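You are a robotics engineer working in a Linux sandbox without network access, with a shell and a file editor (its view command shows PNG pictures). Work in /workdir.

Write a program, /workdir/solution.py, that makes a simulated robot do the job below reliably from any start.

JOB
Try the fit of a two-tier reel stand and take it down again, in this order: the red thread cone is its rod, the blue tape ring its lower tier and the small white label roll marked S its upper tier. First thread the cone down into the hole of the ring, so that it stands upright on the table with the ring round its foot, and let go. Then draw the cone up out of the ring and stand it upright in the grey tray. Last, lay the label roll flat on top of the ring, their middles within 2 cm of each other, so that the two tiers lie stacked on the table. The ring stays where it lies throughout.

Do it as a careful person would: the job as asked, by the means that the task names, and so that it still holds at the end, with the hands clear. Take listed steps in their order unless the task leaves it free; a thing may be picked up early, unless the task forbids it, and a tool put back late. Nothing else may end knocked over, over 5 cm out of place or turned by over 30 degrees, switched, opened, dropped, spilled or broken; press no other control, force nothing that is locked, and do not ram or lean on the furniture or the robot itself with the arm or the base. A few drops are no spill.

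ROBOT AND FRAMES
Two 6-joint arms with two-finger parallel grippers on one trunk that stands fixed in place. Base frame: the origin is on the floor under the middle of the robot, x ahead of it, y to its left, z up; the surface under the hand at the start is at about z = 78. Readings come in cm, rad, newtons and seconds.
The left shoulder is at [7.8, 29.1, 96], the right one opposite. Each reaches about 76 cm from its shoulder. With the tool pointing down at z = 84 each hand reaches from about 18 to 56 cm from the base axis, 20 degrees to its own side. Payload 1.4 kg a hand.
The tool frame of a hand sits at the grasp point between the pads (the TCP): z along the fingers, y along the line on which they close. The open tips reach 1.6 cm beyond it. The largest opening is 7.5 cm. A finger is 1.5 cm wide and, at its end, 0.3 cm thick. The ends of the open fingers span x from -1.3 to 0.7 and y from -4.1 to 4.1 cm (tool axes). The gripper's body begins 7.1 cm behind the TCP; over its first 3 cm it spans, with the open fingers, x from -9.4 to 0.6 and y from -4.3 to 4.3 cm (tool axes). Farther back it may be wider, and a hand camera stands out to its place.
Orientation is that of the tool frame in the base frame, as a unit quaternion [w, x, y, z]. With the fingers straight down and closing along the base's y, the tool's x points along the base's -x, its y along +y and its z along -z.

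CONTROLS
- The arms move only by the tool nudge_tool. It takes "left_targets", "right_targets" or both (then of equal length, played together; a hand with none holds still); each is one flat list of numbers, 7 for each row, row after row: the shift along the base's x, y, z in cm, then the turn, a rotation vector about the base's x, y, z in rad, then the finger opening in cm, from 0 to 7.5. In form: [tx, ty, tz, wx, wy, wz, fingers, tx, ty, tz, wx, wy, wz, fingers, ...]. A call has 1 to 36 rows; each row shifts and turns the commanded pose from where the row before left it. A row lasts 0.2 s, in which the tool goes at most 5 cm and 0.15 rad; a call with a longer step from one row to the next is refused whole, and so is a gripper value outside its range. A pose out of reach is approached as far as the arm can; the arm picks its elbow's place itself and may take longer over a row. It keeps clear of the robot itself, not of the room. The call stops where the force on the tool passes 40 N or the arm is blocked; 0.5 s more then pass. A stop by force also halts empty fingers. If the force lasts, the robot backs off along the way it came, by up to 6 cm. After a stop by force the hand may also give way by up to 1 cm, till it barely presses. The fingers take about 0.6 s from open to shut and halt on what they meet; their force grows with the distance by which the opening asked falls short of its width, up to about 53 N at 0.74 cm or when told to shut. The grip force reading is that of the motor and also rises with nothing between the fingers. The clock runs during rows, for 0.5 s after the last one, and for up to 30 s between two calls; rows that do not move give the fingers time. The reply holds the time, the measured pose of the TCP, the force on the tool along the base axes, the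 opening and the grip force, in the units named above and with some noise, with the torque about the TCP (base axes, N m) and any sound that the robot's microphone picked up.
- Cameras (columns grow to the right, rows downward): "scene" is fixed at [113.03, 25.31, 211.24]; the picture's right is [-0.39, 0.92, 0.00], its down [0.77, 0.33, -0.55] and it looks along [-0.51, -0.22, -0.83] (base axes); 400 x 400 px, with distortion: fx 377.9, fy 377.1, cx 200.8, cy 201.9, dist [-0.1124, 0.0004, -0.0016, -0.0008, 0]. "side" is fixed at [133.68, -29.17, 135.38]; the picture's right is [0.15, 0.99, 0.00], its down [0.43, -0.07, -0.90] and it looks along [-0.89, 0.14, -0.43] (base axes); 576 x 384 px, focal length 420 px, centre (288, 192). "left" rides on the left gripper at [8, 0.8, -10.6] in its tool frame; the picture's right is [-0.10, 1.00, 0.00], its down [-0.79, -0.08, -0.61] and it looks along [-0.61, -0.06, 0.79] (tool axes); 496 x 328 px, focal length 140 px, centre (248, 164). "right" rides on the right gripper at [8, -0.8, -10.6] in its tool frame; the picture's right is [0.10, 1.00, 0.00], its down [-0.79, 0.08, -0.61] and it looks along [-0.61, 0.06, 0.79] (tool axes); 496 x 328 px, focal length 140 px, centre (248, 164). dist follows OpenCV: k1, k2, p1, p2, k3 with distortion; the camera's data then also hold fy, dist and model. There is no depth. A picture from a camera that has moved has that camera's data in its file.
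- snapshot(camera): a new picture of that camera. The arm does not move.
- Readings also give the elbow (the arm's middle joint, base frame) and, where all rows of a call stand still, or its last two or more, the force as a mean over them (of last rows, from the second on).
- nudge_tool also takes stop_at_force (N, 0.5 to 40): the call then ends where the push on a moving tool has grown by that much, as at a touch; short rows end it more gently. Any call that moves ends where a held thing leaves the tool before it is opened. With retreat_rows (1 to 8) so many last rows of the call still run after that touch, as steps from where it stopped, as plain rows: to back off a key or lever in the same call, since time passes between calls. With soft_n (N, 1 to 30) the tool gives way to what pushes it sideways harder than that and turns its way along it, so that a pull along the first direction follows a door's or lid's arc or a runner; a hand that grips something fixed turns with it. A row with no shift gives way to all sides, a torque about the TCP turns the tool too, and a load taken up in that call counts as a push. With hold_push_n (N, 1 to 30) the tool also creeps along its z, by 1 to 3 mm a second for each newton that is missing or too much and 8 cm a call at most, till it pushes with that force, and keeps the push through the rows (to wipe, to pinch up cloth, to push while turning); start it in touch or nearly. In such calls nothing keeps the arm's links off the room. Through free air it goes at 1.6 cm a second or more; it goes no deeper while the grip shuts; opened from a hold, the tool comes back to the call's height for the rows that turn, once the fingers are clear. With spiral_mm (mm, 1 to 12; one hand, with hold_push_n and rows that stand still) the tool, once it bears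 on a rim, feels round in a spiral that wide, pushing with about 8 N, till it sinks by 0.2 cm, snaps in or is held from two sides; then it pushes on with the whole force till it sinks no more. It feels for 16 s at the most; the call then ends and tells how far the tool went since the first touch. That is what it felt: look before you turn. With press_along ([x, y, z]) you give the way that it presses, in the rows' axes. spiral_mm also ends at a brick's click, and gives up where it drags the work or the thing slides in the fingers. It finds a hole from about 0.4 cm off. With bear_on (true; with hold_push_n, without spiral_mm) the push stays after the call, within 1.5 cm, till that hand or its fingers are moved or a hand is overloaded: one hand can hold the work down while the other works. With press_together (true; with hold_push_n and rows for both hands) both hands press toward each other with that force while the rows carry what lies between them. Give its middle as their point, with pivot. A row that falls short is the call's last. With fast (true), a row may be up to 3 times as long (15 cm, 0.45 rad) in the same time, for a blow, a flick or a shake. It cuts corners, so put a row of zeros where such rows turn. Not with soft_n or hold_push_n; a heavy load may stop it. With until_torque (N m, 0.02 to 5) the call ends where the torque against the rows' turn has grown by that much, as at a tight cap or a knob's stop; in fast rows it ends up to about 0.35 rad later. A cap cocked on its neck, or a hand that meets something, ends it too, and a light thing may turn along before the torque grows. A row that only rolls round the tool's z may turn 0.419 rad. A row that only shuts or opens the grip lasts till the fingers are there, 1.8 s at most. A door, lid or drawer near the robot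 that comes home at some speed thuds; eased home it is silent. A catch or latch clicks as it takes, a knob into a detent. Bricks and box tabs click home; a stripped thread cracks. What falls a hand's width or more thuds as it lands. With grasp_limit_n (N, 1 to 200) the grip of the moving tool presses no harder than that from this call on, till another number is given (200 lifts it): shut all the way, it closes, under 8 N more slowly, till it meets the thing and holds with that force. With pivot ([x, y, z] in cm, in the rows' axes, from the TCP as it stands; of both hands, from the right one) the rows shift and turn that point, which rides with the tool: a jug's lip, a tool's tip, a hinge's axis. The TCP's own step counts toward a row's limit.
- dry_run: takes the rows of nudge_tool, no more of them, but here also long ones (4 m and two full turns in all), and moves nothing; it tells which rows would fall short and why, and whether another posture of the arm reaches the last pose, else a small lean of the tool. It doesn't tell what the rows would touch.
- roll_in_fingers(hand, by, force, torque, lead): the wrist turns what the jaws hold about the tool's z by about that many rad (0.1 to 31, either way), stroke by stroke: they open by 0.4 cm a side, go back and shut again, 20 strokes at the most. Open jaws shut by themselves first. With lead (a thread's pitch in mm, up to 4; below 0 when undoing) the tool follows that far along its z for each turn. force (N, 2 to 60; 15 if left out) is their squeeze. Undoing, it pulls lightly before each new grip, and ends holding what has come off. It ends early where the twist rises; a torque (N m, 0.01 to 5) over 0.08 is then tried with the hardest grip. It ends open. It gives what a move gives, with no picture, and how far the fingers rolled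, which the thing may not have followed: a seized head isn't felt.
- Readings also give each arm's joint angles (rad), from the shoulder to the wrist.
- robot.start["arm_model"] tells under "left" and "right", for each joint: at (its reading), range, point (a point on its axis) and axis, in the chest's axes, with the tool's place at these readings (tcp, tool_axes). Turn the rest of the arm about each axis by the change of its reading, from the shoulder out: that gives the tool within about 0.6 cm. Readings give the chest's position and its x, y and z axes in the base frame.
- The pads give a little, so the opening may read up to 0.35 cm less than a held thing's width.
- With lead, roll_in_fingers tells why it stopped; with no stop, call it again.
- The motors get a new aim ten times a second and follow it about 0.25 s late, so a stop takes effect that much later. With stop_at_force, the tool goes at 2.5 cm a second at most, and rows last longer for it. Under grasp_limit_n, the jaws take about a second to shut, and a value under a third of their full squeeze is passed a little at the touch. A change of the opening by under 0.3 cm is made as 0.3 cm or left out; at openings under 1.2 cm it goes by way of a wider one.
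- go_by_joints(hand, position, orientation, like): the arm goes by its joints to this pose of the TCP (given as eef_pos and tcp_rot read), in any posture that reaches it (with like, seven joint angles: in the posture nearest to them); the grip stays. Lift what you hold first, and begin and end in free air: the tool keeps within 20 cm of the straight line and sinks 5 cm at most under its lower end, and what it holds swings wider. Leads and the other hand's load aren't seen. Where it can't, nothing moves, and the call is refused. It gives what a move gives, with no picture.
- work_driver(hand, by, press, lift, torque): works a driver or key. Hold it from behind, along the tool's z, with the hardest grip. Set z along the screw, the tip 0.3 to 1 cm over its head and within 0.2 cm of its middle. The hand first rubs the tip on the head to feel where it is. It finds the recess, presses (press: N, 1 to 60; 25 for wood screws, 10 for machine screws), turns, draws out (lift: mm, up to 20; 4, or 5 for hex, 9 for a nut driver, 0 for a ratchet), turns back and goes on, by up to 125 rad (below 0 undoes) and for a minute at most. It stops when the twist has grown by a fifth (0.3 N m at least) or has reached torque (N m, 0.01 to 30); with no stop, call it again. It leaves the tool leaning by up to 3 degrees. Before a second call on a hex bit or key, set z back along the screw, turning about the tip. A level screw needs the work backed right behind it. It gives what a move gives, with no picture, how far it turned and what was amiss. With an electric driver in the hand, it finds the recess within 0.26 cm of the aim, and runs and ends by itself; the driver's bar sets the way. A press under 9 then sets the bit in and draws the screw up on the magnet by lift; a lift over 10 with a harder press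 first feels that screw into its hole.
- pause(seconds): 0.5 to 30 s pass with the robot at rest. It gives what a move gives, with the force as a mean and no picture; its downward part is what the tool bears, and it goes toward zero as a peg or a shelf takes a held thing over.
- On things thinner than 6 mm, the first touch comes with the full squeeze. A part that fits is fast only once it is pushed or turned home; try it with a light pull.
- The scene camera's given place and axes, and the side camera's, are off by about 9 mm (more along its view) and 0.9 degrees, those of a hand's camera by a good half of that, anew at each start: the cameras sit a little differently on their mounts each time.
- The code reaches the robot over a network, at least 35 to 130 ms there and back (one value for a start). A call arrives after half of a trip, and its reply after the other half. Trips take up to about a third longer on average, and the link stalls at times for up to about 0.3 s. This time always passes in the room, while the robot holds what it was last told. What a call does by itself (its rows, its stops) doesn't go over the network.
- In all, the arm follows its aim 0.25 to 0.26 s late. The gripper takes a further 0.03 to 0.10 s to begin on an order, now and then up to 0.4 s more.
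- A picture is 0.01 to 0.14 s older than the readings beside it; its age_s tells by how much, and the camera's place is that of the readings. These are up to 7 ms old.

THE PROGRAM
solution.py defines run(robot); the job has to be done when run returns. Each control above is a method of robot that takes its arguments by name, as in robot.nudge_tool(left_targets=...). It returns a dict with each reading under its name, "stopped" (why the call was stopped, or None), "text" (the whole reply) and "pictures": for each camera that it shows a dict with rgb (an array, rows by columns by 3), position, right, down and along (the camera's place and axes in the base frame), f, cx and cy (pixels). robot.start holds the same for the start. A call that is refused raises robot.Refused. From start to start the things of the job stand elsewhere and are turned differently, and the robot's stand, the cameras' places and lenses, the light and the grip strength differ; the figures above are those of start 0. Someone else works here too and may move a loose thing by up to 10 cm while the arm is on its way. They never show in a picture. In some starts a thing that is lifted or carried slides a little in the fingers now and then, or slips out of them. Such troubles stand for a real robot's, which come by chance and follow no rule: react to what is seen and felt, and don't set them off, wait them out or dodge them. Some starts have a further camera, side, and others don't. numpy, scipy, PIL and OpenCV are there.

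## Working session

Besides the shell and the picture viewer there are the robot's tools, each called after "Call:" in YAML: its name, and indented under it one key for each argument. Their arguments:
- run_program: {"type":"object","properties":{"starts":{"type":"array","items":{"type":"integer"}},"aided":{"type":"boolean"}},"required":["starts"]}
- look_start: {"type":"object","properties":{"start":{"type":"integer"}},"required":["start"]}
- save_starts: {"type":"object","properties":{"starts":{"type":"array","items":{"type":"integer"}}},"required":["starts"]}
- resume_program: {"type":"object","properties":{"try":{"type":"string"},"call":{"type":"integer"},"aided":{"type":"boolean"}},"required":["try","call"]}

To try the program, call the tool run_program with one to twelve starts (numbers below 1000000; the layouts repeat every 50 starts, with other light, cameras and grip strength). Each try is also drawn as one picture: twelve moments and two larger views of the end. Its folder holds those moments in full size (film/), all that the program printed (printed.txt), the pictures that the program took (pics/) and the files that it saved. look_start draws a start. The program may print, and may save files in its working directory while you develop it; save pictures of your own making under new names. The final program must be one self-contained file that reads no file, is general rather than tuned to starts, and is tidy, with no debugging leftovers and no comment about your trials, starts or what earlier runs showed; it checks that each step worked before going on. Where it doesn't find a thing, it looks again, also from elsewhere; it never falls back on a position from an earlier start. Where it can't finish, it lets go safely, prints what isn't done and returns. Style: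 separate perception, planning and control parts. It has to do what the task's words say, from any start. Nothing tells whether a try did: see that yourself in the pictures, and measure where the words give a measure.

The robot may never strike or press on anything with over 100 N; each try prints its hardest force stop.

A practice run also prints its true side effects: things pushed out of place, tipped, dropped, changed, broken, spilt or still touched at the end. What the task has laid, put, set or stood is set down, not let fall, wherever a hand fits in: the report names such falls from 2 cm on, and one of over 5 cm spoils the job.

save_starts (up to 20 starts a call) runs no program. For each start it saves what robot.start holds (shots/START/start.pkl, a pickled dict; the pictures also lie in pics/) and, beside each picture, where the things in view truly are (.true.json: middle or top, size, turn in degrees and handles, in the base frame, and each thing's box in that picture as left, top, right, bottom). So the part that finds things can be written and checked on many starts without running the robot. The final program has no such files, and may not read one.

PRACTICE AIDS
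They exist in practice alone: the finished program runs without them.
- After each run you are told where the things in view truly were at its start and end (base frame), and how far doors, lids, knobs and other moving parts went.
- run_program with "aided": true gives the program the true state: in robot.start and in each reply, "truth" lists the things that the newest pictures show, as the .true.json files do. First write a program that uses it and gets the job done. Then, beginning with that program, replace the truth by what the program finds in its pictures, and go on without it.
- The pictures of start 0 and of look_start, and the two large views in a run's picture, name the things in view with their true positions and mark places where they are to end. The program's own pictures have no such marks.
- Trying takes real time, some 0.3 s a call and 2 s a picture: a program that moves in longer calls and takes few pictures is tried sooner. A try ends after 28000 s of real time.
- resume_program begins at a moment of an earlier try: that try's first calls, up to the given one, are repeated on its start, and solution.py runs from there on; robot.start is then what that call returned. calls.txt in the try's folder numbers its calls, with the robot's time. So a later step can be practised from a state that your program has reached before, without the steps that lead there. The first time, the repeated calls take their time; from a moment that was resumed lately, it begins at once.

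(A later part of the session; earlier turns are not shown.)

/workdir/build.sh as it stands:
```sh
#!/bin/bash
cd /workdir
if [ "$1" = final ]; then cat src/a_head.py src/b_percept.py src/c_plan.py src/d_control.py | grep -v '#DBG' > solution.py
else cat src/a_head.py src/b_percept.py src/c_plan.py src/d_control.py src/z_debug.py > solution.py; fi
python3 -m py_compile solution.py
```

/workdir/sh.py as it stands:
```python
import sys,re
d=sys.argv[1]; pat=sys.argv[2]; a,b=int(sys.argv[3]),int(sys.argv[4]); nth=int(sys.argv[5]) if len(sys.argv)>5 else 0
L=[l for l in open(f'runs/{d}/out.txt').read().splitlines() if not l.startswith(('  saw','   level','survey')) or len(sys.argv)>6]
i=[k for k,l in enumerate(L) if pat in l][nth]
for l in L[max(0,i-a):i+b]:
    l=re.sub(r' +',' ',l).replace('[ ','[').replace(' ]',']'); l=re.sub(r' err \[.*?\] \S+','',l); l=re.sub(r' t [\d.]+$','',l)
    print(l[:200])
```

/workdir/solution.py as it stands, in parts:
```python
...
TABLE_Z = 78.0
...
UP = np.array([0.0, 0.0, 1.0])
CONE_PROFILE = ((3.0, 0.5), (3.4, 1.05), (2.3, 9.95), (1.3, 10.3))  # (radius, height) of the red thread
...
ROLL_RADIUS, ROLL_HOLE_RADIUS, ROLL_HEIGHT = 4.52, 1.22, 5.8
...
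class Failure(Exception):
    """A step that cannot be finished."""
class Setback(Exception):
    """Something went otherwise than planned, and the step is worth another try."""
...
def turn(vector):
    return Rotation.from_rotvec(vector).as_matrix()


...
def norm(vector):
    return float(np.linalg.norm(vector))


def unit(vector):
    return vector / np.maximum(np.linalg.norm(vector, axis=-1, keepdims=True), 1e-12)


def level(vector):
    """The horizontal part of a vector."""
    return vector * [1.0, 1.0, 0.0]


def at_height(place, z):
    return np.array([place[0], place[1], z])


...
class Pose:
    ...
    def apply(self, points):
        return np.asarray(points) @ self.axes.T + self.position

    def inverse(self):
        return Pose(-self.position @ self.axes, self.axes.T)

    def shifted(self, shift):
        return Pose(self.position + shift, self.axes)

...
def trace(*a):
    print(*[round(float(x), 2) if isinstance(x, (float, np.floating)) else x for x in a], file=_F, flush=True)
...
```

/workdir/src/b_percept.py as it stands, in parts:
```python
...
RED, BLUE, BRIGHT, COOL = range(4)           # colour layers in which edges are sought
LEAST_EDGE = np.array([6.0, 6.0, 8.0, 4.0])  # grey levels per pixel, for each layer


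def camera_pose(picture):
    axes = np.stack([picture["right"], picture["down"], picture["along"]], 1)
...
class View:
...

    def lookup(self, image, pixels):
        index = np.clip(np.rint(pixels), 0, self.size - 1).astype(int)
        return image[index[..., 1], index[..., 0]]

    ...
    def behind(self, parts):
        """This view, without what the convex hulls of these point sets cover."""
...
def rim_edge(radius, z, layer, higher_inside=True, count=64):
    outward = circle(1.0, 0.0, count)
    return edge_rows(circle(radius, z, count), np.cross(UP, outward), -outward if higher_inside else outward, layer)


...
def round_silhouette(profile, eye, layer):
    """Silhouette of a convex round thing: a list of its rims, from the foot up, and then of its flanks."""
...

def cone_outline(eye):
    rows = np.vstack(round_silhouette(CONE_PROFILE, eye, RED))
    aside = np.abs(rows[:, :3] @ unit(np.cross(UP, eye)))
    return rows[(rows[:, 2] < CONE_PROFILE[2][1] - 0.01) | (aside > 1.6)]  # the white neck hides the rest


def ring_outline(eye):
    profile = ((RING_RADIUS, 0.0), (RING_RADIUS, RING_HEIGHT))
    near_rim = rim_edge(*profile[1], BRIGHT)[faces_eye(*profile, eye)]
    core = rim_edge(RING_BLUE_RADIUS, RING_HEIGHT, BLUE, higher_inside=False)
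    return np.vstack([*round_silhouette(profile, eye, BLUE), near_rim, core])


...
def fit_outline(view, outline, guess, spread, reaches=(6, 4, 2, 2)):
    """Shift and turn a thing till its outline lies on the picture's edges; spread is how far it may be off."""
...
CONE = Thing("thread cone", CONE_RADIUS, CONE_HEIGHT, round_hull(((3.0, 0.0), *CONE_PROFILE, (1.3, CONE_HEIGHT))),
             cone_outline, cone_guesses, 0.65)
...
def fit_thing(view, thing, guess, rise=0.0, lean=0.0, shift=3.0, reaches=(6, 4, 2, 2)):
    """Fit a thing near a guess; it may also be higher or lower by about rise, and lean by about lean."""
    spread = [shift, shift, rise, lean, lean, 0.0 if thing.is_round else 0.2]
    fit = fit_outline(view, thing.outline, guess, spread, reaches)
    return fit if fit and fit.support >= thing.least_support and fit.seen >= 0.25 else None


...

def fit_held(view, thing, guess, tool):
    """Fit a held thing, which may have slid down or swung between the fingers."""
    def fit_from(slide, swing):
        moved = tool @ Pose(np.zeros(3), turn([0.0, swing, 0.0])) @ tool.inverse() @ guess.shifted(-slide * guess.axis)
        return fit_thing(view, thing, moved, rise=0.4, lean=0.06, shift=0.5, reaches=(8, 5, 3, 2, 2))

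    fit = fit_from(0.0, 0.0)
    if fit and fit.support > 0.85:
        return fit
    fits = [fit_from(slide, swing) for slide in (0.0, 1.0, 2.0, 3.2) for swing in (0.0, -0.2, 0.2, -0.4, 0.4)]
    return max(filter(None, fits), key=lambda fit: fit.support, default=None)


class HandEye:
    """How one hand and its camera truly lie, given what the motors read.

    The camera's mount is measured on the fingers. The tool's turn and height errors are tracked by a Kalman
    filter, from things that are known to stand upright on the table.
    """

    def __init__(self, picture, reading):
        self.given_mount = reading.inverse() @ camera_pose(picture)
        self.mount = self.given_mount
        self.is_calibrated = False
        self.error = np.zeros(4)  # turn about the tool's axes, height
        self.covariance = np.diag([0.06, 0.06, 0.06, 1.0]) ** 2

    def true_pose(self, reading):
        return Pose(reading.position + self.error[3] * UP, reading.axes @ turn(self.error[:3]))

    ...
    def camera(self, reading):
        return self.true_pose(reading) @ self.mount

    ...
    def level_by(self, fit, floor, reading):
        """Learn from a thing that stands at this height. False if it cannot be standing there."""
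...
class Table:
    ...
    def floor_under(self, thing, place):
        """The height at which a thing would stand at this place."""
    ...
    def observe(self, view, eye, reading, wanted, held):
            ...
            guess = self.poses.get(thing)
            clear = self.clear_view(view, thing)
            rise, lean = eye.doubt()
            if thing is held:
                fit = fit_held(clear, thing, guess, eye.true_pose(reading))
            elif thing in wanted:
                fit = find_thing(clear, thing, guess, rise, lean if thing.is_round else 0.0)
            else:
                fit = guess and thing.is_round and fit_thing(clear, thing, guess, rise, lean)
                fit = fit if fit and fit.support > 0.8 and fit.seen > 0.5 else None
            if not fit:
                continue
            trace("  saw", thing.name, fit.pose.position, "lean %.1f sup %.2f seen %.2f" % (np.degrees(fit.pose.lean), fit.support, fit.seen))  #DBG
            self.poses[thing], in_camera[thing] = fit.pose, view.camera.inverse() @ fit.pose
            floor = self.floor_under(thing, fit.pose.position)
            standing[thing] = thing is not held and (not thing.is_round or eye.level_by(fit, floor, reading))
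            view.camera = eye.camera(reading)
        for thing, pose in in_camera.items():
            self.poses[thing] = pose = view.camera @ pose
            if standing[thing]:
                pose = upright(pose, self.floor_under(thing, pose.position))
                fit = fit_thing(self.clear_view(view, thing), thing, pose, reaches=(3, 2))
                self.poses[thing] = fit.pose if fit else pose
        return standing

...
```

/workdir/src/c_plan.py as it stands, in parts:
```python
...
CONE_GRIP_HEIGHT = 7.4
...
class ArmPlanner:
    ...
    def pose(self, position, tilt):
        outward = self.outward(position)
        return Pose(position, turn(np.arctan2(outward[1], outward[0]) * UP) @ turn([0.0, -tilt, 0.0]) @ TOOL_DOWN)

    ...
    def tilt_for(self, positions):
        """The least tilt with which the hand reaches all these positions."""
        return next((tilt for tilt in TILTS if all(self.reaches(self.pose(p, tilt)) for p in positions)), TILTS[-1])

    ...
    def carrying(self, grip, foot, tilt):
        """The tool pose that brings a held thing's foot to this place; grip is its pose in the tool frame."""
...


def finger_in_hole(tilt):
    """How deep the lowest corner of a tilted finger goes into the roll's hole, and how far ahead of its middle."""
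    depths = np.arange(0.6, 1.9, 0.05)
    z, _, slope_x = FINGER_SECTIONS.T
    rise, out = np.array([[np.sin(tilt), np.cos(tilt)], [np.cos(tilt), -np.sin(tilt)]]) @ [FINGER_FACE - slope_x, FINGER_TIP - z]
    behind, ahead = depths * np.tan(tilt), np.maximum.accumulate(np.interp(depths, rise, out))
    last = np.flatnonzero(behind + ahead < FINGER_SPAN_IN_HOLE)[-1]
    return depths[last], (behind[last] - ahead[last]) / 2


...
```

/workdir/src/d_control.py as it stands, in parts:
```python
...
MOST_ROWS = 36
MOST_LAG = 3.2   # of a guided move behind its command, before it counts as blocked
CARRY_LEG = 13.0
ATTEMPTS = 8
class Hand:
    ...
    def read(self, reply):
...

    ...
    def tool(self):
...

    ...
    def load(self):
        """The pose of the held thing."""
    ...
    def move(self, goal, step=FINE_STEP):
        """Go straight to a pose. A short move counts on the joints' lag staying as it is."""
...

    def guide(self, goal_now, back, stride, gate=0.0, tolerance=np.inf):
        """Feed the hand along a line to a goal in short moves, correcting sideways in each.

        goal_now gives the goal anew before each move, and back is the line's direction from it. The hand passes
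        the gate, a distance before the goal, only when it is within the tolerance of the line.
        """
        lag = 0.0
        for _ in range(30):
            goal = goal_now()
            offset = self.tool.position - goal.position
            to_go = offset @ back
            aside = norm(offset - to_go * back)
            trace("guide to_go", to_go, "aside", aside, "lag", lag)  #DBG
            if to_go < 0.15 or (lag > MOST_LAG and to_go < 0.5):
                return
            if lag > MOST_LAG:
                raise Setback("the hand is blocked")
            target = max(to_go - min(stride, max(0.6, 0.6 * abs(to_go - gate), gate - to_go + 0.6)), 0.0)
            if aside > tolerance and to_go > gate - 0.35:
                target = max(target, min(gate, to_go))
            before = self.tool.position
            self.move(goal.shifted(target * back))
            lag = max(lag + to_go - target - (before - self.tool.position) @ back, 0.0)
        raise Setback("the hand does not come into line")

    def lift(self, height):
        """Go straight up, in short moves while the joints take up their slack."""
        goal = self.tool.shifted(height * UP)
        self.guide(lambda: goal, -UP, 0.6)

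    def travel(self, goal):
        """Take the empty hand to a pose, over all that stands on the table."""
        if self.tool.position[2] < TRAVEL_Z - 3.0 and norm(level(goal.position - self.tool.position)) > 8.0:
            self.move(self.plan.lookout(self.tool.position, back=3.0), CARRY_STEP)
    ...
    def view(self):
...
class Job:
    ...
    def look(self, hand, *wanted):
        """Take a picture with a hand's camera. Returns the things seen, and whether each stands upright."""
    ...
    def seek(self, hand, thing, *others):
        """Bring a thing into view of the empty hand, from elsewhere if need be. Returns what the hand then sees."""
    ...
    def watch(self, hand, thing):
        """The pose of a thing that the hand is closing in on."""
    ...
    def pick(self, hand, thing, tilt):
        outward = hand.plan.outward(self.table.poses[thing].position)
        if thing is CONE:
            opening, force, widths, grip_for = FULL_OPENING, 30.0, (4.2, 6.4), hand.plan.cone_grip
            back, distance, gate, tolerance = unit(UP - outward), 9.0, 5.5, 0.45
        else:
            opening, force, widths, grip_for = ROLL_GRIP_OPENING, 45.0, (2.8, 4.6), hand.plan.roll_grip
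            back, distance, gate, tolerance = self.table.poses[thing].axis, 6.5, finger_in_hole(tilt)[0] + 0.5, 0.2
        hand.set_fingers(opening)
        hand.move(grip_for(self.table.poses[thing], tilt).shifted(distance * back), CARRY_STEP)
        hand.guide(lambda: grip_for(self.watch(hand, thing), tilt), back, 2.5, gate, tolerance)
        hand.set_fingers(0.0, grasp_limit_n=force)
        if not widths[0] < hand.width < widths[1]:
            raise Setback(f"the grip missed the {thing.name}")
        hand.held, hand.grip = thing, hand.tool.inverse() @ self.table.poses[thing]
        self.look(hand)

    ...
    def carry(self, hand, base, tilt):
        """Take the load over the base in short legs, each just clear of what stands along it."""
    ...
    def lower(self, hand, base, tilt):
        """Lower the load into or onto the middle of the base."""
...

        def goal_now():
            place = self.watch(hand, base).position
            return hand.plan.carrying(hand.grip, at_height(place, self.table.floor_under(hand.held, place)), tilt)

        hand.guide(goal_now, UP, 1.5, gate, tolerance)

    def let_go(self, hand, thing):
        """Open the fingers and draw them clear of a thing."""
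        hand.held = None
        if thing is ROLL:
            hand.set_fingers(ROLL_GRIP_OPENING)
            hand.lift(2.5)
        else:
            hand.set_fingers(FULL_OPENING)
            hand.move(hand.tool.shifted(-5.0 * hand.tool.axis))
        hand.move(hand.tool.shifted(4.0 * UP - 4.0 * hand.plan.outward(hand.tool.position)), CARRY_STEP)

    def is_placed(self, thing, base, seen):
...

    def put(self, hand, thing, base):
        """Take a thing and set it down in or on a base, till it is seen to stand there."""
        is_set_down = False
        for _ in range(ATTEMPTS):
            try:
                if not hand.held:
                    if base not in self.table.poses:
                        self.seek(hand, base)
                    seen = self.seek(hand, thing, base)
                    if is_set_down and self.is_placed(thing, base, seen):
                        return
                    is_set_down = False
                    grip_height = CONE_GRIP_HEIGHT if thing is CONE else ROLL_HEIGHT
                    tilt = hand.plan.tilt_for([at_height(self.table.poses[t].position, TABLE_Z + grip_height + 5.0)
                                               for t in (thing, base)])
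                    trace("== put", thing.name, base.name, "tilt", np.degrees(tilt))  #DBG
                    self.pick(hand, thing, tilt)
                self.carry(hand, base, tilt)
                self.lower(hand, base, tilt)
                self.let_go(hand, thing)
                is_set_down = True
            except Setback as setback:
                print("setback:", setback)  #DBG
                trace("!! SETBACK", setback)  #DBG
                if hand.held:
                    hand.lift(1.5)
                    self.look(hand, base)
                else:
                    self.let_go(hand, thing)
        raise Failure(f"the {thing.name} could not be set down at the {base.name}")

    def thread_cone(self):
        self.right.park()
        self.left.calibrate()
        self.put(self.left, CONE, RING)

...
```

View /workdir/v/c.png

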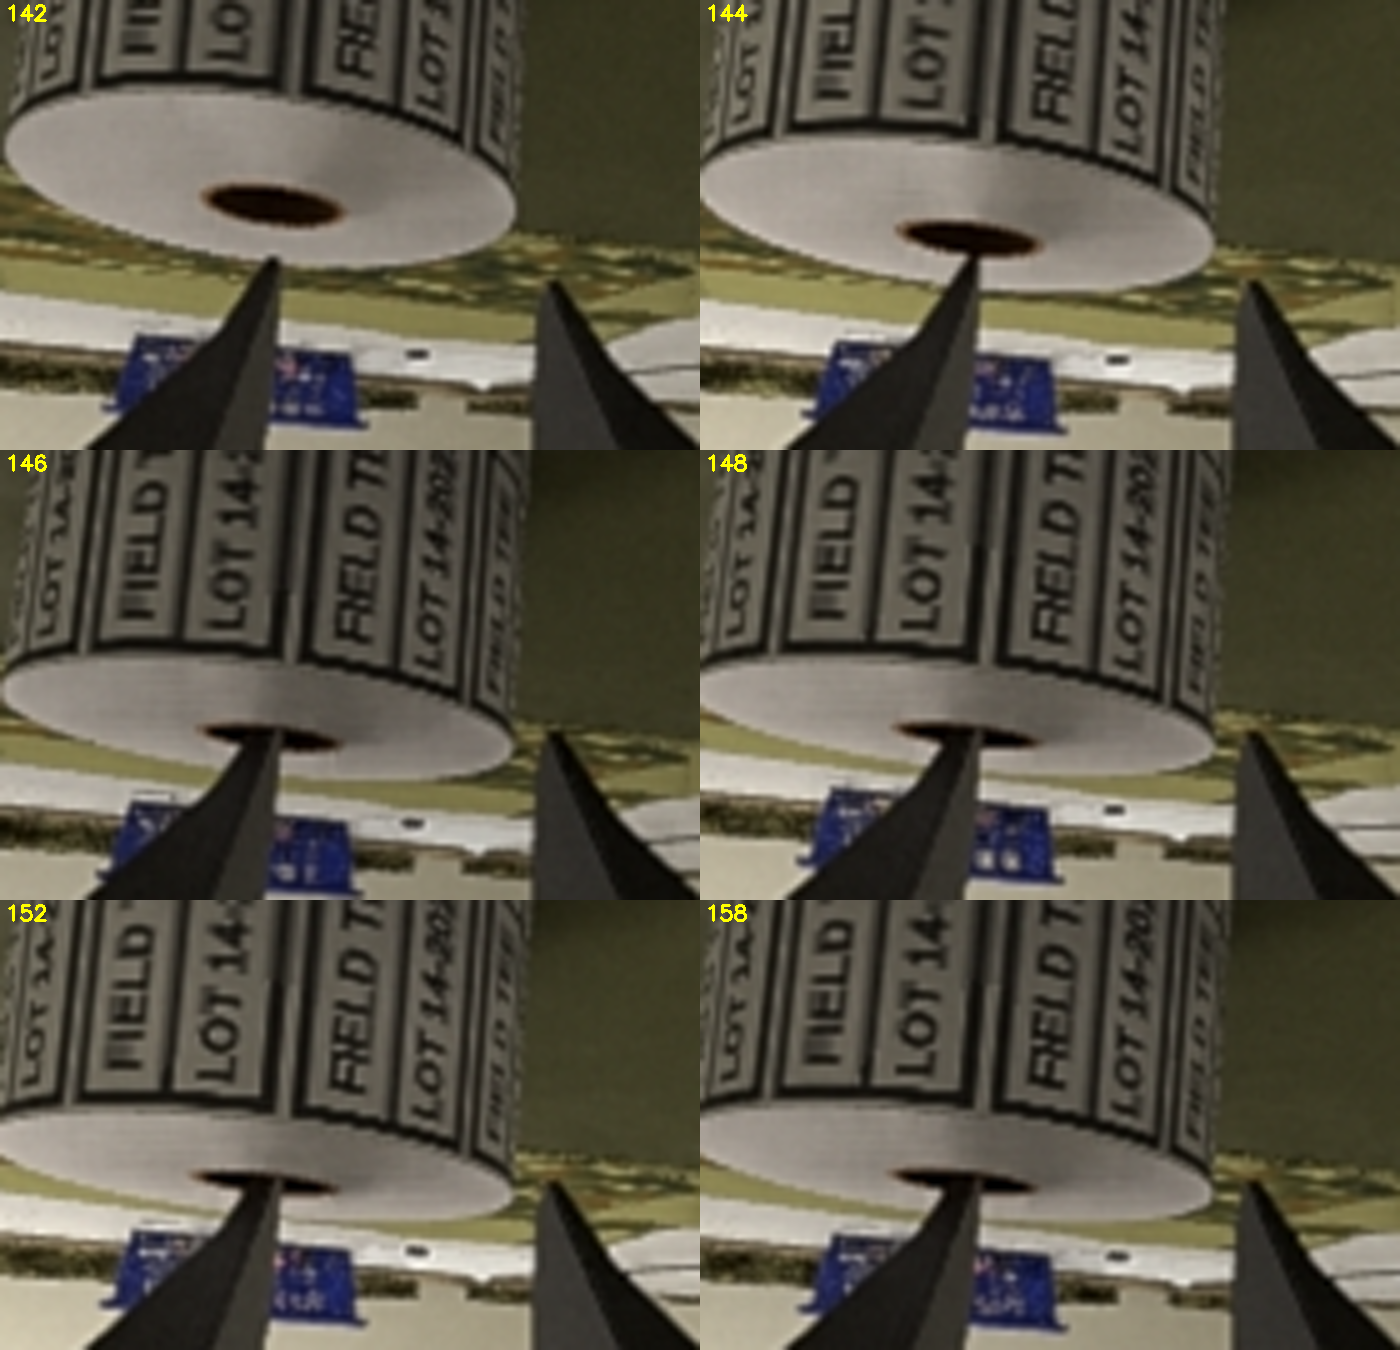

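```bash
cd /workdir && python3 sh.py 009_start7 SETBACK 30 22 0 | cut -c1-170; echo; python3 sh.py 009_start7 SETBACK 22 8 1 | cut -c1-330
```

```text
guide to_go 5.73 aside 0.2 lag 0.46
 send [0.22 -0.18 -0.57] moved [0.26 -0.2 -0.47] lead [0.32 1.02 -1.44] F [-13.0, 7.4, -1.5] w 7.49 0.1
LOOK 64 left tcp [57.94 -5.43 89.08] cone [60.66 -7.33 78.] T[60.2, -7.2] z78.0 t0 | roll [45.47 -28.83 78.] T[45.3, -29.3] z78.0 t0 | ring [60.58 -7.31 78.] T[60.3, -7.3
guide to_go 5.09 aside 0.12 lag 0.5
 send [0.51 -0.38 -0.8] moved [0.42 -0.43 -0.75] lead [0.41 1.07 -1.49] F [-7.7, 5.0, -0.4] w 7.49 0.0
LOOK 66 left tcp [58.4 -5.8 88.26] cone [60.64 -7.39 78.] T[60.2, -7.2] z78.0 t0 | roll [45.44 -28.62 78.] T[45.3, -29.3] z78.0 t0 | ring [60.55 -7.35 78.] T[60.3, -7.3] 
guide to_go 4.1 aside 0.07 lag 0.57
 send [1.18 -0.86 -1.37] moved [1.24 -0.93 -1.2] lead [0.34 1.14 -1.66] F [-8.0, 5.1, -1.3] w 7.49 0.2
LOOK 68 left tcp [59.64 -6.71 87.] cone [60.54 -7.37 78.] T[60.2, -7.2] z78.0 t0 | roll [45.7 -28.71 78.] T[45.3, -29.3] z78.0 t0 | ring [60.53 -7.39 78.] T[60.3, -7.3] z
guide to_go 2.06 aside 0.2 lag 0.63
 send [1.06 -0.78 -1.6] moved [1.09 -0.79 -1.45] lead [0.31 1.15 -1.8] F [-8.2, 5.5, 1.1] w 7.49 0.1
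LOOK 70 left tcp [60.74 -7.44 85.5] cone [60.46 -7.29 78.] T[60.2, -7.2] z78.0 t0 | ring [60.52 -7.36 78.] T[60.3, -7.3] z78.0 t0
guide to_go -0.01 aside 0.16 lag 0.7
 send [0. 0. 0.] moved [0.01 -0.06 0.02] lead [0.31 1.21 -1.8] F [-4.4, 2.1, 1.9] w 5.28 27.9
LOOK 72 left tcp [60.76 -7.43 85.5] cone* [59.63 -6.72 78.22] ax[9.8 -6.7] T[60.2, -7.2] z78.0 t0 | ring [60.54 -7.36 78.] T[60.3, -7.3] z78.0 t0
guide to_go 3.43 aside 0.0 lag 0.0
 send [0. 0. 0.6] moved [-0.08 -0.1 0.03] lead [0.38 1.31 -1.23] F [-12.9, 9.8, -1.3] w 5.28 27.5
guide to_go 3.41 aside 0.12 lag 0.57
 send [0.08 0.1 0.6] moved [-0.17 0.25 0.1] lead [0.63 1.16 -0.73] F [-8.6, 5.1, -1.9] w 5.28 27.3
guide to_go 3.31 aside 0.29 lag 1.07
 send [0.25 -0.15 0.6] moved [0.02 0. 0.09] lead [0.85 1.01 -0.22] F [-9.2, 6.2, -2.5] w 5.28 27.2
guide to_go 3.22 aside 0.27 lag 1.58
 send [0.23 -0.15 0.6] moved [0.14 -0.05 0.15] lead [0.94 0.9 0.23] F [2.8, -3.6, -0.4] w 5.28 27.7
guide to_go 3.07 aside 0.13 lag 2.03
 send [0.09 -0.1 0.6] moved [-0.01 -0.15 -0.18] lead [1.04 0.95 1.01] F [2.9, -1.1, -2.1] w 5.28 27.4
guide to_go 3.25 aside 0.11 lag 2.81
 send [0.1 0.05 0.6] moved [0.06 0.13 0.26] lead [1.07 0.87 1.35] F [-1.3, 0.4, -2.4] w 5.28 27.6
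guide to_go 2.99 aside 0.09 lag 3.15
 send [0.04 -0.08 0.6] moved [0.1 -0.02 0.39] lead [1.01 0.8 1.56] F [-3.0, 1.7, -2.5] w 5.28 28.1
guide to_go 2.6 aside 0.09 lag 3.36
!! SETBACK the hand is blocked
guide to_go 1.5 aside 0.0 lag 0.0
 send [0. 0. 0.6] moved [-0.07 0.01 0.31] lead [1.08 0.79 1.8] F [-1.2, -0.1, -3.8] w 5.28 27.1
guide to_go 1.19 aside 0.07 lag 0.29
 send [0.07 -0.01 0.6] moved [0.22 -0.1 1.1] lead [0.93 0.88 1.3] F [-1.0, 0.3, -3.4] w 5.28 27.7
guide to_go 0.09 aside 0.17 lag 0.0
LOOK 82 left tcp [60.99 -7.39 87.73] cone* [58.91 -5.85 77.62] ax[4. -3.4] T[60.4, -7.2] z80.1 t0
guide to_go 4.03 aside 0.0 lag 0.0
 send [0. 0. 0.6] moved [-0.11 0.01 0.38] lead [1.04 0.87 1.52] F [-9.7, 6.3, -3.2] w 5.28 27.6
guide to_go 3.65 aside 0.11 lag 0.22
 send [0.11 -0.01 0.6] moved [0.28 -0.07 1.1] lead [0.87 0.93 1.02] F [12.0, -8.9, -0.1] w 5.28 27.6
guide to_go 2.55 aside 0.18 lag 0.0
 send [-0.17 0.06 0.6] moved [-0.18 0.11 0.18] lead [0.88 0.87 1.44] F [-0.2, -0.1, -2.9] w 5.28 27.7
guide to_go 2.37 aside 0.05 lag 0.42
 send [0.01 -0.05 0.6] moved [0.13 -0.09 1.69] lead [0.77 0.91 0.35] F [-0.4, 0.8, -2.4] w 5.28 27.9
guide to_go 0.68 aside 0.12 lag 0.0
 send [-0.12 0.04 0.6] moved [-0.16 0.03 0.35] lead [0.81 0.92 0.6] F [-3.6, 2.7, -4.1] w 5.28 28.1
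guide to_go 0.33 aside 0.04 lag 0.25
 send [0.04 0.01 0.33] moved [0.14 -0.11 1.33] lead [0.71 1.03 -0.41] F [-2.8, 1.8, -1.4] w 5.28 27.3
guide to_go -1.0 aside 0.15 lag 0.0
LOOK 89 left tcp [61.1 -7.44 92.69] 
 send [-4.16 9.33 -0.78] moved [-4.33 9.31 -1.79] lead [0.89 1.05 0.61] F [5.3, -4.4, -1.4] w 5.12 27.2

 send [0.47 -0. 0.6] moved [0.33 0.01 0.43] lead [0.63 -0.17 1.8] F [0.8, -0.3, -3.7] w 3.67 41.3
guide to_go 0.24 aside 0.15 lag 2.08
 send [0.14 -0.01 0.24] moved [0.18 -0.03 0.26] lead [0.59 -0.16 1.78] F [4.0, 0.9, -4.5] w 3.67 41.7
guide to_go -0.02 aside 0.04 lag 2.06
LOOK 152 right tcp [44.81 -26.52 85.15] roll* [45.27 -29.18 79.2] ax[-0.5 0.5] T[45.3, -29.3] z79.1 t0 | ring [60.86 -7.32 78.] T[60.1, -7.2] z78.0 t0
 send [4.76 7.13 0.02] moved [5.12 6.95 0.7] lead [0.24 0.01 1.1] F [-8.7, -2.5, -1.5] w 3.67 41.6
LOOK 154 right tcp [49.94 -19.61 85.85] roll* [51. -22.07 79.89] ax[-2.3 -0.5] T[51.1, -22.5] z79.7 t2 | ring [60.23 -6.9 78.] T[60.1, -7.2] z78.0 t0
guide to_go 1.76 aside 0.0 lag 0.0
 send [0. 0. 0.6] moved [-0.15 -0.02 0.14] lead [0.39 0.03 1.55] F [-2.4, -0.6, -5.8] w 3.67 41.1
guide to_go 1.62 aside 0.15 lag 0.46
 send [0.15 0.02 0.6] moved [0.17 0.04 0.24] lead [0.37 0.01 1.8] F [-1.7, -0.9, -3.6] w 3.67 41.6
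guide to_go 1.38 aside 0.03 lag 0.82
 send [-0.02 -0.02 0.6] moved [0.17 0.03 0.55] lead [0.18 -0.04 1.8] F [3.4, 1.7, -4.6] w 3.67 41.4
guide to_go 0.83 aside 0.19 lag 0.87
 send [-0.19 -0.05 0.6] moved [-0.37 -0.05 0.37] lead [0.37 -0.04 1.8] F [1.3, -1.2, -4.2] w 3.67 41.2
guide to_go 0.46 aside 0.18 lag 1.1
 send [0.18 -0. 0.46] moved [0.12 -0.05 0.27] lead [0.43 0.01 1.8] F [0.3, -0.1, -4.4] w 3.67 41.8
guide to_go 0.19 aside 0.08 lag 1.28
 send [0.06 0.05 0.19] moved [0.13 0.08 0.4] lead [0.36 -0.02 1.59] F [3.4, 0.2, -4.0] w 3.67 41.9
guide to_go -0.21 aside 0.07 lag 1.07
LOOK 161 right tcp [49.94 -19.6 87.74] roll* [50.99 -22.05 81.79] ax[-2.3 -0.4] T[51.1, -22.4] z81.5 t2 | ring [60.3 -6.98 78.] T[60.1, -7.2] z78.0 t0
 send [4.55 7.45 -0.13] moved [5.73 7.41 2.12] lead [0. 0. 0.] F [0.3, 0.1, 0.2] w 0.0 0.0 stopped in row 7 (right hand): the held thing left the tool; the commanded pose is now the measured one
!! SETBACK the label roll has slipped out of the fingers
 send [0. 0. 0.] moved [0.01 -0.02 0.] lead [-0.01 0.02 0.] F [1.2, 0.2, -0.2] w 5.2 0.3
guide to_go 2.5 aside 0.0 lag 0.0
 send [0. 0. 0.6] moved [-0.18 -0.07 0.05] lead [0.17 0.09 0.55] F [1.1, 0.7, -0.5] w 5.2 0.1
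guide to_go 2.45 aside 0.19 lag 0.55
 send [0.18 0.07 0.6] moved [0.24 0.1 0.6] lead [0.11 0.06 0.55] F [2.0, 0.4, 0.1] w 5.2 0.1
guide to_go 1.85 aside 0.07 lag 0.55
 send [-0.06 -0.03 0.6] moved [-0.14 -0.06 0.05] lead [0.19 0.09 1.1] F [2.7, 0.9, -0.8] w 5.2 0.0
```

```bash
cd /workdir && python3 sh.py 009_start20 SETBACK 24 14 0 | cut -c1-170
```

```text
LOOK 109 left tcp [51.37 16.65 88.36] cone* [50.15 16.95 80.93] ax[-1.5 1.6] T[50.2, 17.0] z80.1 t5 | ring [42.06 -16.53 78.] T[42.4, -16.4] z78.0 t0 | tray [50.09 17.13 
guide to_go 2.55 aside 0.03 lag 0.32
 send [0. 0.03 -1.05] moved [0.03 0.07 -0.94] lead [-1.16 -0.61 0.1] F [2.7, 0.1, 0.7] w 5.22 26.3
LOOK 111 left tcp [51.39 16.71 87.43] cone* [50.17 17.15 79.96] ax[-1.5 0.7] T[50.2, 17.0] z79.1 t6 | tray [50.09 17.15 78.] T[50.0, 17.0] z78.0 t0
guide to_go 1.57 aside 0.03 lag 0.43
 send [-0.01 -0.03 -1.5] moved [0.05 -0.05 -0.97] lead [-1.22 -0.59 -0.44] F [0.5, 0.5, 3.5] w 5.22 26.5
LOOK 113 left tcp [51.42 16.65 86.49] cone* [50.19 17.1 78.99] ax[-1.2 0.8] T[50.2, 17.0] z78.2 t6 | tray [50.11 17.14 78.] T[50.0, 17.0] z78.0 t0
guide to_go 0.59 aside 0.06 lag 0.97
 send [-0.06 -0. -0.59] moved [0.02 -0.03 -0.03] lead [-1.29 -0.55 -0.99] F [3.1, -0.2, 5.9] w 5.22 26.5
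LOOK 115 left tcp [51.44 16.57 86.47] cone* [50.2 17.07 78.99] ax[-1. 0.4] T[50.2, 16.9] z78.2 t6 | tray [50.13 17.11 78.] T[50.0, 17.0] z78.0 t0
guide to_go 0.58 aside 0.09 lag 1.53
 send [-0.07 0.05 -0.58] moved [-0.01 0.08 -0.05] lead [-1.36 -0.58 -1.52] F [2.2, 0.0, 8.1] w 5.22 26.9
LOOK 117 left tcp [51.42 16.63 86.46] cone* [50.21 17.11 78.96] ax[-1.1 0.4] T[50.2, 16.9] z78.2 t5 | tray [50.13 17.15 78.] T[50.0, 17.0] z78.0 t0
guide to_go 0.57 aside 0.09 lag 2.06
 send [-0.07 0.06 -0.57] moved [0.05 0.05 -0.07] lead [-1.48 -0.57 -1.8] F [1.2, -0.5, 10.1] w 5.22 26.5
LOOK 119 left tcp [51.42 16.64 86.42] cone* [50.24 17.11 78.92] ax[-1.4 0.5] T[50.2, 16.9] z78.2 t5 | tray [50.15 17.15 78.] T[50.0, 17.0] z78.0 t0
guide to_go 0.53 aside 0.06 lag 2.56
 send [-0.04 0.05 -0.53] moved [0.06 0.06 -0.06] lead [-1.58 -0.59 -1.8] F [-5.6, 1.2, 9.9] w 5.22 26.4
LOOK 121 left tcp [51.44 16.73 86.39] cone* [50.27 17.19 78.87] ax[-1.4 0.6] T[50.2, 16.9] z78.2 t5 | tray [50.16 17.24 78.] T[50.0, 17.0] z78.0 t0
guide to_go 0.48 aside 0.08 lag 3.03
 send [-0.07 0.03 -0.48] moved [0.05 -0.03 -0.04] lead [-1.69 -0.52 -1.8] F [-3.2, 0.9, 12.6] w 5.22 26.3
LOOK 123 left tcp [51.48 16.66 86.38] cone* [50.3 17.13 78.88] ax[-1.6 0.6] T[50.3, 16.9] z78.2 t5 | tray [50.16 17.19 78.] T[50.0, 17.0] z78.0 t0
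guide to_go 0.49 aside 0.09 lag 3.47
 send [0. 0. 0.] moved [0.19 0.1 -1.16] lead [0. 0. 0.] F [2.3, -0.7, 0.5] w 7.51 0.1 stopped in row 1 (left hand): the force on the tool passed its limit at 40 N (the re
!! SETBACK stopped in row 1 (left hand): the force on the tool passed its limit at 40 N (the readings are from after the stop); the commanded pose is now the measured one
 send [0. 0. 0.] moved [-0.01 0. -0.01] lead [0.01 0. 0.01] F [1.9, -0.7, 0.9] w 7.51 0.1
 send [-1.99 0.42 4.57] moved [-1.91 0.51 3.96] lead [-0.07 -0.09 0.62] F [4.9, -0.5, -0.6] w 7.51 0.0
 send [-3.84 1.12 4.] moved [-3.73 1.05 4.32] lead [-0.18 -0.02 0.3] F [4.9, -0.8, 0.1] w 7.51 0.1
 send [-6.11 1.9 4.21] moved [-6.35 1.91 4.24] lead [0.06 -0.03 0.27] F [3.9, -1.1, 2.2] w 7.51 0.1
LOOK 129 left tcp [39.64 20.21 97.93] cone [49.82 17.25 78.4] T[49.5, 17.1] z78.4 t0 | roll [46.37 -37.67 78.] T[47.2, -39.2] z78.0 t0 | ring [42.11 -16.11 78.] T[42.4, -
== put thread cone tray tilt 24.0
 send [0. 0. 0.] moved [0.02 0.02 -0.04] lead [0.04 -0.05 0.31] F [3.5, -2.2, 0.9] w 7.51 0.0
 send [4.19 -1.2 -6.04] moved [3.71 -1.11 -5.7] lead [0.53 -0.14 -0.03] F [-7.8, 1.1, -1.6] w 7.51 0.1
LOOK 132 left tcp [43.35 19.09 92.04] cone [49.84 17.11 78.4] T[49.5, 17.1] z78.4 t0 | roll [46.1 -38.03 78.] T[47.2, -39.2] z78.0 t0 | ring [41.92 -16.36 78.] T[42.4, -1
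guide to_go 9.35 aside 0.54 lag 0.0
 send [1.9 -0.65 -1.26] moved [1.9 -0.65 -1.36] lead [0.53 -0.15 0.07] F [-5.0, 1.9, -0.6] w 7.51 0.1
LOOK 134 left tcp [45.23 18.4 90.64] cone [49.77 17.03 78.4] T[49.5, 17.1] z78.4 t0 | ring [41.82 -16.41 78.] T[42.4, -16.4] z78.0 t0
guide to_go 6.92 aside 0.09 lag 0.0
```

```bash
cd /workdir && cat > ovc.py <<'E'
import sys,cv2,numpy as np
ims=[]
x0,y0,x1,y1=150,0,650,420
for a in sys.argv[1:]:
    d,i=a.split(':'); 
    for j in i.split(','):
        im=cv2.imread(f'runs/{d}/ov{int(j):03d}.jpg')[y0:y1,x0:x1].copy(); cv2.putText(im,d[4:]+' '+j,(5,20),0,0.6,(0,255,255),2); ims.append(im)
cols=3
while len(ims)%cols: ims.append(ims[0]*0)
cv2.imwrite("v/c.png",np.vstack([np.hstack(ims[j:j+cols]) for j in range(0,len(ims),cols)]))
E
python3 ovc.py 009_start7:70,72,82 009_start20:109,115,123; grep LOOK runs/009_start20/out.txt | sed -n '30,48p' | sed 's/ | roll[^|]*//; s/ err \[[^]]*\]//; s/  */ /g' | cut -c1-130
```

```text
LOOK 74 left tcp [ 42.42 -16.08 86.23] 0.05 cone [ 42.86 -16.67 78. ] T[42.2, -16.5] z78.0 t0 | ring [ 42.84 -16.27 78. ] T[42.4, 
LOOK 76 left tcp [ 42.82 -16.72 85.41] 0.01 cone [ 42.8 -16.72 78. ] T[42.2, -16.5] z78.0 t0 | ring [ 42.79 -16.31 78. ] T[42.4, -
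LOOK 78 left tcp [ 42.92 -16.75 85.34] 0.01 cone* [ 42.2 -15.73 78.13] ax[ 6.5 -10.2] T[42.2, -16.5] z78.0 t0
LOOK 89 left tcp [ 42.91 -16.89 89.58] -0.12 cone* [ 42.73 -16.72 82.23] ax[-1.3 2.1] T[42.3, -16.6] z82.2 t1 | ring [ 42.66 -16.3
LOOK 91 left tcp [44.91 -6. 88.58] 0.0 cone* [44.45 -5.67 81.25] ax[1.1 0.3] T[44.1, -5.9] z81.2 t1| ring [ 42.6 -16.06 78. ] T[42
LOOK 96 left tcp [44.98 -6.12 90.68] 0.06 cone* [44.58 -5.75 83.31] ax[ 0.3 -0.2] T[44.2, -5.9] z83.3 t1| ring [ 42.53 -16.12 78. 
LOOK 98 left tcp [47.26 5.26 91.51] 0.29 cone* [46.84 5.45 83.88] ax[-2.7 2.1] T[46.1, 5.5] z83.6 t3| ring [ 42.45 -15.94 78. ] T[
LOOK 100 left tcp [51.32 16.66 91.58] 0.54 cone* [50.78 16.8 83.88] ax[-2.4 0.6] T[50.2, 16.7] z83.7 t2 | ring [ 42.16 -15.89 78. 
LOOK 101 left tcp [51.32 16.65 91.67] 0.63 cone* [50.81 16.81 83.96] ax[-2.8 0.6] T[50.2, 16.7] z83.7 t2 | ring [ 42.19 -15.99 78.
LOOK 103 left tcp [51.14 17.18 90.81] 0.7 cone* [50.55 17.4 83.25] ax[-4.7 -0.1] T[50.0, 17.2] z82.9 t1 | ring [ 42.16 -16.05 78. 
LOOK 105 left tcp [51.14 17.42 89.42] 0.73 cone* [50.12 17.59 81.95] ax[-2.2 1.4] T[49.9, 17.5] z81.3 t3 | ring [ 42.28 -16.32 78.
LOOK 107 left tcp [51.56 17.08 88.82] 0.73 cone* [50.46 17.3 81.36] ax[-2.2 1.5] T[50.4, 17.4] z80.6 t4 | tray [50.09 17.11 78. ] 
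LOOK 109 left tcp [51.37 16.65 88.36] 0.75 cone* [50.15 16.95 80.93] ax[-1.5 1.6] T[50.2, 17.0] z80.1 t5 | ring [ 42.06 -16.53 78.
LOOK 111 left tcp [51.39 16.71 87.43] 0.75 cone* [50.17 17.15 79.96] ax[-1.5 0.7] T[50.2, 17.0] z79.1 t6 | tray [50.09 17.15 78. ]
LOOK 113 left tcp [51.42 16.65 86.49] 0.75 cone* [50.19 17.1 78.99] ax[-1.2 0.8] T[50.2, 17.0] z78.2 t6 | tray [50.11 17.14 78. ] 
LOOK 115 left tcp [51.44 16.57 86.47] 0.75 cone* [50.2 17.07 78.99] ax[-1. 0.4] T[50.2, 16.9] z78.2 t6 | tray [50.13 17.11 78. ] T
LOOK 117 left tcp [51.42 16.63 86.46] 0.75 cone* [50.21 17.11 78.96] ax[-1.1 0.4] T[50.2, 16.9] z78.2 t5 | tray [50.13 17.15 78. ]
LOOK 119 left tcp [51.42 16.64 86.42] 0.75 cone* [50.24 17.11 78.92] ax[-1.4 0.5] T[50.2, 16.9] z78.2 t5 | tray [50.15 17.15 78. ]
LOOK 121 left tcp [51.44 16.73 86.39] 0.75 cone* [50.27 17.19 78.87] ax[-1.4 0.6] T[50.2, 16.9] z78.2 t5 | tray [50.16 17.24 78. ]
```

View /workdir/v/c.png

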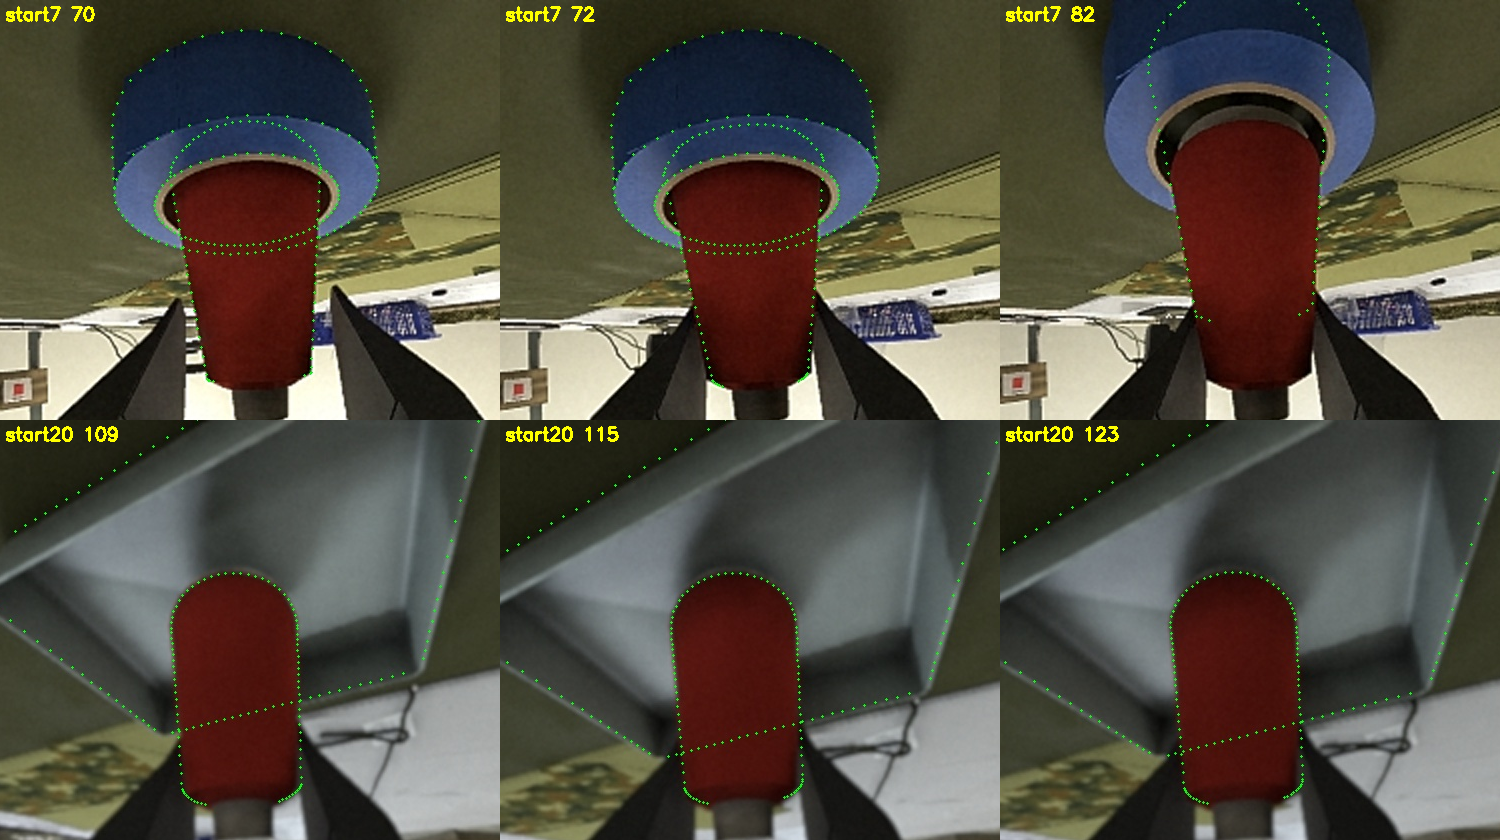

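```bash
cd /workdir && python3 - <<'E'
p='/workdir/src/b_percept.py'; s=open(p).read()
old=s[s.index("def cone_outline"):s.index("def ring_outline")]
s=s.replace(old,'''def cone_outline(eye):
    """The border of the red thread. The white neck hides the middle of its far side."""
    rows = np.vstack(round_silhouette(CONE_PROFILE[:3], eye, RED))
    shoulder, neck = CONE_PROFILE[2:]
    is_behind_neck = (np.abs(rows[:, :3] @ unit(np.cross(UP, eye))) < 1.6) & (rows[:, :3] @ level(eye) < 0)
    rows = rows[(rows[:, 2] < shoulder[1] - 0.01) | ~is_behind_neck]
    collar = rim_edge(*neck, RED, higher_inside=False, count=24)
    is_in_front = collar[:, :3] @ unit(level(eye)) > 0.5
    return np.vstack([rows, collar[is_in_front & (eye[2] > neck[1] + 0.4 * norm(level(eye)))]])


''')
old=s[s.index("def fit_held"):s.index("class HandEye")]
s=s.replace(old,'''def fit_held(view, thing, guess, tool):
    """Fit a held thing. It lies as before unless the picture shows that it has slid down or swung."""
    pivot = guess.inverse().apply(tool.position)

    def outline(eye):
        rows = thing.outline(eye + pivot)
        rows[:, :3] -= pivot
        return rows

    def fit_from(slide, swing, give, reaches):
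        start = Pose(tool.position - slide * guess.axis, turn(swing * tool.axes[:, 1]) @ guess.axes)
        fit = fit_outline(view, outline, start, give * np.array([0.3, 0.3, 0.4, 0.06, 0.06, 0.0]), reaches)
        if fit and fit.support >= thing.least_support and fit.seen >= LEAST_SEEN:
            fit.pose = fit.pose @ Pose(-pivot)
            return fit
        return None

    free = fit_from(0.0, 0.0, 1.0, (8, 5, 3, 2, 2))
    if free and free.support > 0.85 and free.seen > 0.55:
        return free
    kept = fit_from(0.0, 0.0, 0.08, (3, 2))
    if kept and kept.support > max(0.75, free.support - 0.1 if free else 0.0):
        return kept
    fits = [kept] + [fit_from(slide, swing, 1.0, (8, 5, 3, 2, 2))
                     for slide in (0.0, 1.0, 2.0, 3.2) for swing in (0.0, -0.2, 0.2, -0.4, 0.4)]
    return max(filter(None, fits), key=lambda fit: fit.support * fit.seen ** 0.25, default=None)


''')
s=s.replace("fit.seen >= 0.25 else","fit.seen >= LEAST_SEEN else")
s=s.replace("""for each layer
""","""for each layer
LEAST_SEEN = 0.25                            # share of an outline that has to be in view
CLOSE_RANGE = 30.0                           # from a hand camera, within which a fit is exact
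""",1)
s=s.replace("""            else:
                fit = guess and thing.is_round and fit_thing(clear, thing, guess, rise, lean)
                fit = fit if fit and fit.support > 0.8 and fit.seen > 0.5 else None
""","""            elif guess and thing.is_round and view.is_close(guess):
                fit = fit_thing(clear, thing, guess, rise, lean)
                fit = fit if fit and fit.support > 0.8 and fit.seen > 0.5 else None
            else:
                continue
""")
s=s.replace("""            standing[thing] = thing is not held and (not thing.is_round or eye.level_by(fit, floor, reading))
""","""            is_gauge = thing.is_round and view.is_close(fit.pose)
            standing[thing] = thing is not held and (not is_gauge or eye.level_by(fit, floor, reading))
""")
s=s.replace("""    def lookup(self, image, pixels):""","""    def is_close(self, pose):
        return norm(pose.position - self.camera.position) < CLOSE_RANGE

    def lookup(self, image, pixels):""")
open(p,'w').write(s)

p='/workdir/src/c_plan.py'; s=open(p).read()
s=s.replace("return depths[last], (behind[last] - ahead[last]) / 2","return depths[last], (behind[last] - ahead[last]) / 2 - 0.08")
open(p,'w').write(s)

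p='/workdir/src/d_control.py'; s=open(p).read()
old=s[s.index("    def guide("):s.index("    def lift(")]
s=s.replace(old,'''    def guide(self, goal_now, back, stride, gate=0.0, tolerance=np.inf):
        """Feed the hand along a line to a goal in short moves, correcting sideways in each.

        goal_now gives the goal anew before each move, and back is the line's direction from it. The hand passes
        the gate, a distance before the goal, only when it is within the tolerance of the line. Where it meets
        something it eases off. Returns how far it has stayed short.
        """
        stall, most_stall = 0.0, JOINT_SLACK
        for _ in range(30):
            goal = goal_now()
            offset = self.tool.position - goal.position
            to_go = offset @ back
            aside = norm(offset - to_go * back)
            trace("guide to_go", to_go, "aside", aside, "stall", stall)  #DBG
            if to_go < 0.15:
                return 0.0
            target = max(to_go - min(stride, max(0.6, 0.6 * abs(to_go - gate), gate - to_go + 0.6)), 0.0)
            if aside > tolerance and to_go > gate - 0.35:
                target = max(target, min(gate, to_go))
            before = self.tool.position
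            self.move(goal.shifted(target * back))
            asked, made = to_go - target, (before - self.tool.position) @ back
            if asked > 0.1 and made > 0.6 * asked:
                stall, most_stall = 0.0, TOUCH_STALL
            else:
                stall += asked - made
            if stall > most_stall:
                self.move(self.tool.shifted(0.8 * stall * back))
                trace("touch at", to_go - made)  #DBG
                return to_go - made
        raise Setback("the hand does not come into line")

''')
s=s.replace("""        self.guide(lambda: goal, -UP, 0.6)
""","""        if self.guide(lambda: goal, -UP, 0.6) > 1.0:
            raise Setback("the hand does not rise")
""").replace("""        goal = self.tool.shifted(height * UP)
""","""        goal = self.tool.shifted(height * UP)
""")
s=s.replace("MOST_LAG = 3.2   # of a guided move behind its command, before it counts as blocked\n","JOINT_SLACK = 4.5  # how far the command may run ahead before the hand begins to follow\nTOUCH_STALL = 1.3  # and how far once it has followed, before that counts as a touch\n")
s=s.replace("""            back, distance, gate, tolerance = unit(UP - outward), 9.0, 5.5, 0.45
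""","""            back, distance, gate, tolerance, short = unit(UP - outward), 9.0, 5.5, 0.45, 1.0
""").replace("""            back, distance, gate, tolerance = self.table.poses[thing].axis, 6.5, finger_in_hole(tilt)[0] + 0.5, 0.2
""","""            back = unit(self.table.poses[thing].axis - np.tan(tilt - np.radians(21)) * outward)
            distance, gate, tolerance, short = 6.5, finger_in_hole(tilt)[0] + 0.5, 0.2, 0.4
""").replace("""        hand.guide(lambda: grip_for(self.watch(hand, thing), tilt), back, 2.5, gate, tolerance)
""","""        if hand.guide(lambda: grip_for(self.watch(hand, thing), tilt), back, 2.5, gate, tolerance) > short:
            raise Setback(f"the fingers do not get round the {thing.name}")
""")
old=s[s.index("        def goal_now():\n            place"):s.index("    def let_go")]
s=s.replace(old,'''        def goal_now():
            before = self.table.poses[base].position
            is_seen = base in self.look(hand, base)
            place = self.table.poses[base].position
            floor = self.table.floor_under(hand.held, place)
            if norm(place - before) > 2.5 or (not is_seen and hand.load.position[2] > floor + gate + 0.3):
                raise Setback(f"the {base.name} is not where it was")
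            return hand.plan.carrying(hand.grip, at_height(place, floor), tilt)

        if hand.guide(goal_now, UP, 1.5, gate, tolerance) > 1.2:
            raise Setback(f"the {hand.held.name} does not come down")

''')
old=s[s.index("    def put("):s.index("    def thread_cone")]
s=s.replace(old,'''    def put(self, hand, thing, base):
        """Take a thing and set it down in or on a base, till it is seen to stand there."""
        is_set_down = is_troubled = False
        for _ in range(ATTEMPTS):
            try:
                if is_troubled and hand.held:
                    hand.lift(1.5)
                    self.look(hand, base)
                elif is_troubled:
                    self.let_go(hand, thing)
                is_troubled = False
                if not hand.held:
                    if base not in self.table.poses:
                        self.seek(hand, base)
                    seen = self.seek(hand, thing, base)
                    if is_set_down and self.is_placed(thing, base, seen):
                        return
                    is_set_down = False
                    grip_height = CONE_GRIP_HEIGHT if thing is CONE else ROLL_HEIGHT
                    tilt = hand.plan.tilt_for([at_height(self.table.poses[t].position, TABLE_Z + grip_height + 5.0)
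                                               for t in (thing, base)])
                    trace("== put", thing.name, base.name, "tilt", np.degrees(tilt))  #DBG
                    self.pick(hand, thing, tilt)
                self.carry(hand, base, tilt)
                self.lower(hand, base, tilt)
                self.let_go(hand, thing)
                is_set_down = True
            except Setback as setback:
                trace("!! SETBACK", setback)  #DBG
                is_troubled = True
        raise Failure(f"the {thing.name} could not be set down at the {base.name}")

''')
open(p,'w').write(s)
E
./build.sh; cat > t2.py <<'E'
# overlay of the cone outline on logged pictures
import sys,pickle,os,numpy as np,cv2
sys.path.insert(0,'/workdir'); os.chdir('/tmp')
from solution import *
E
echo ok
```

```text
ok
```

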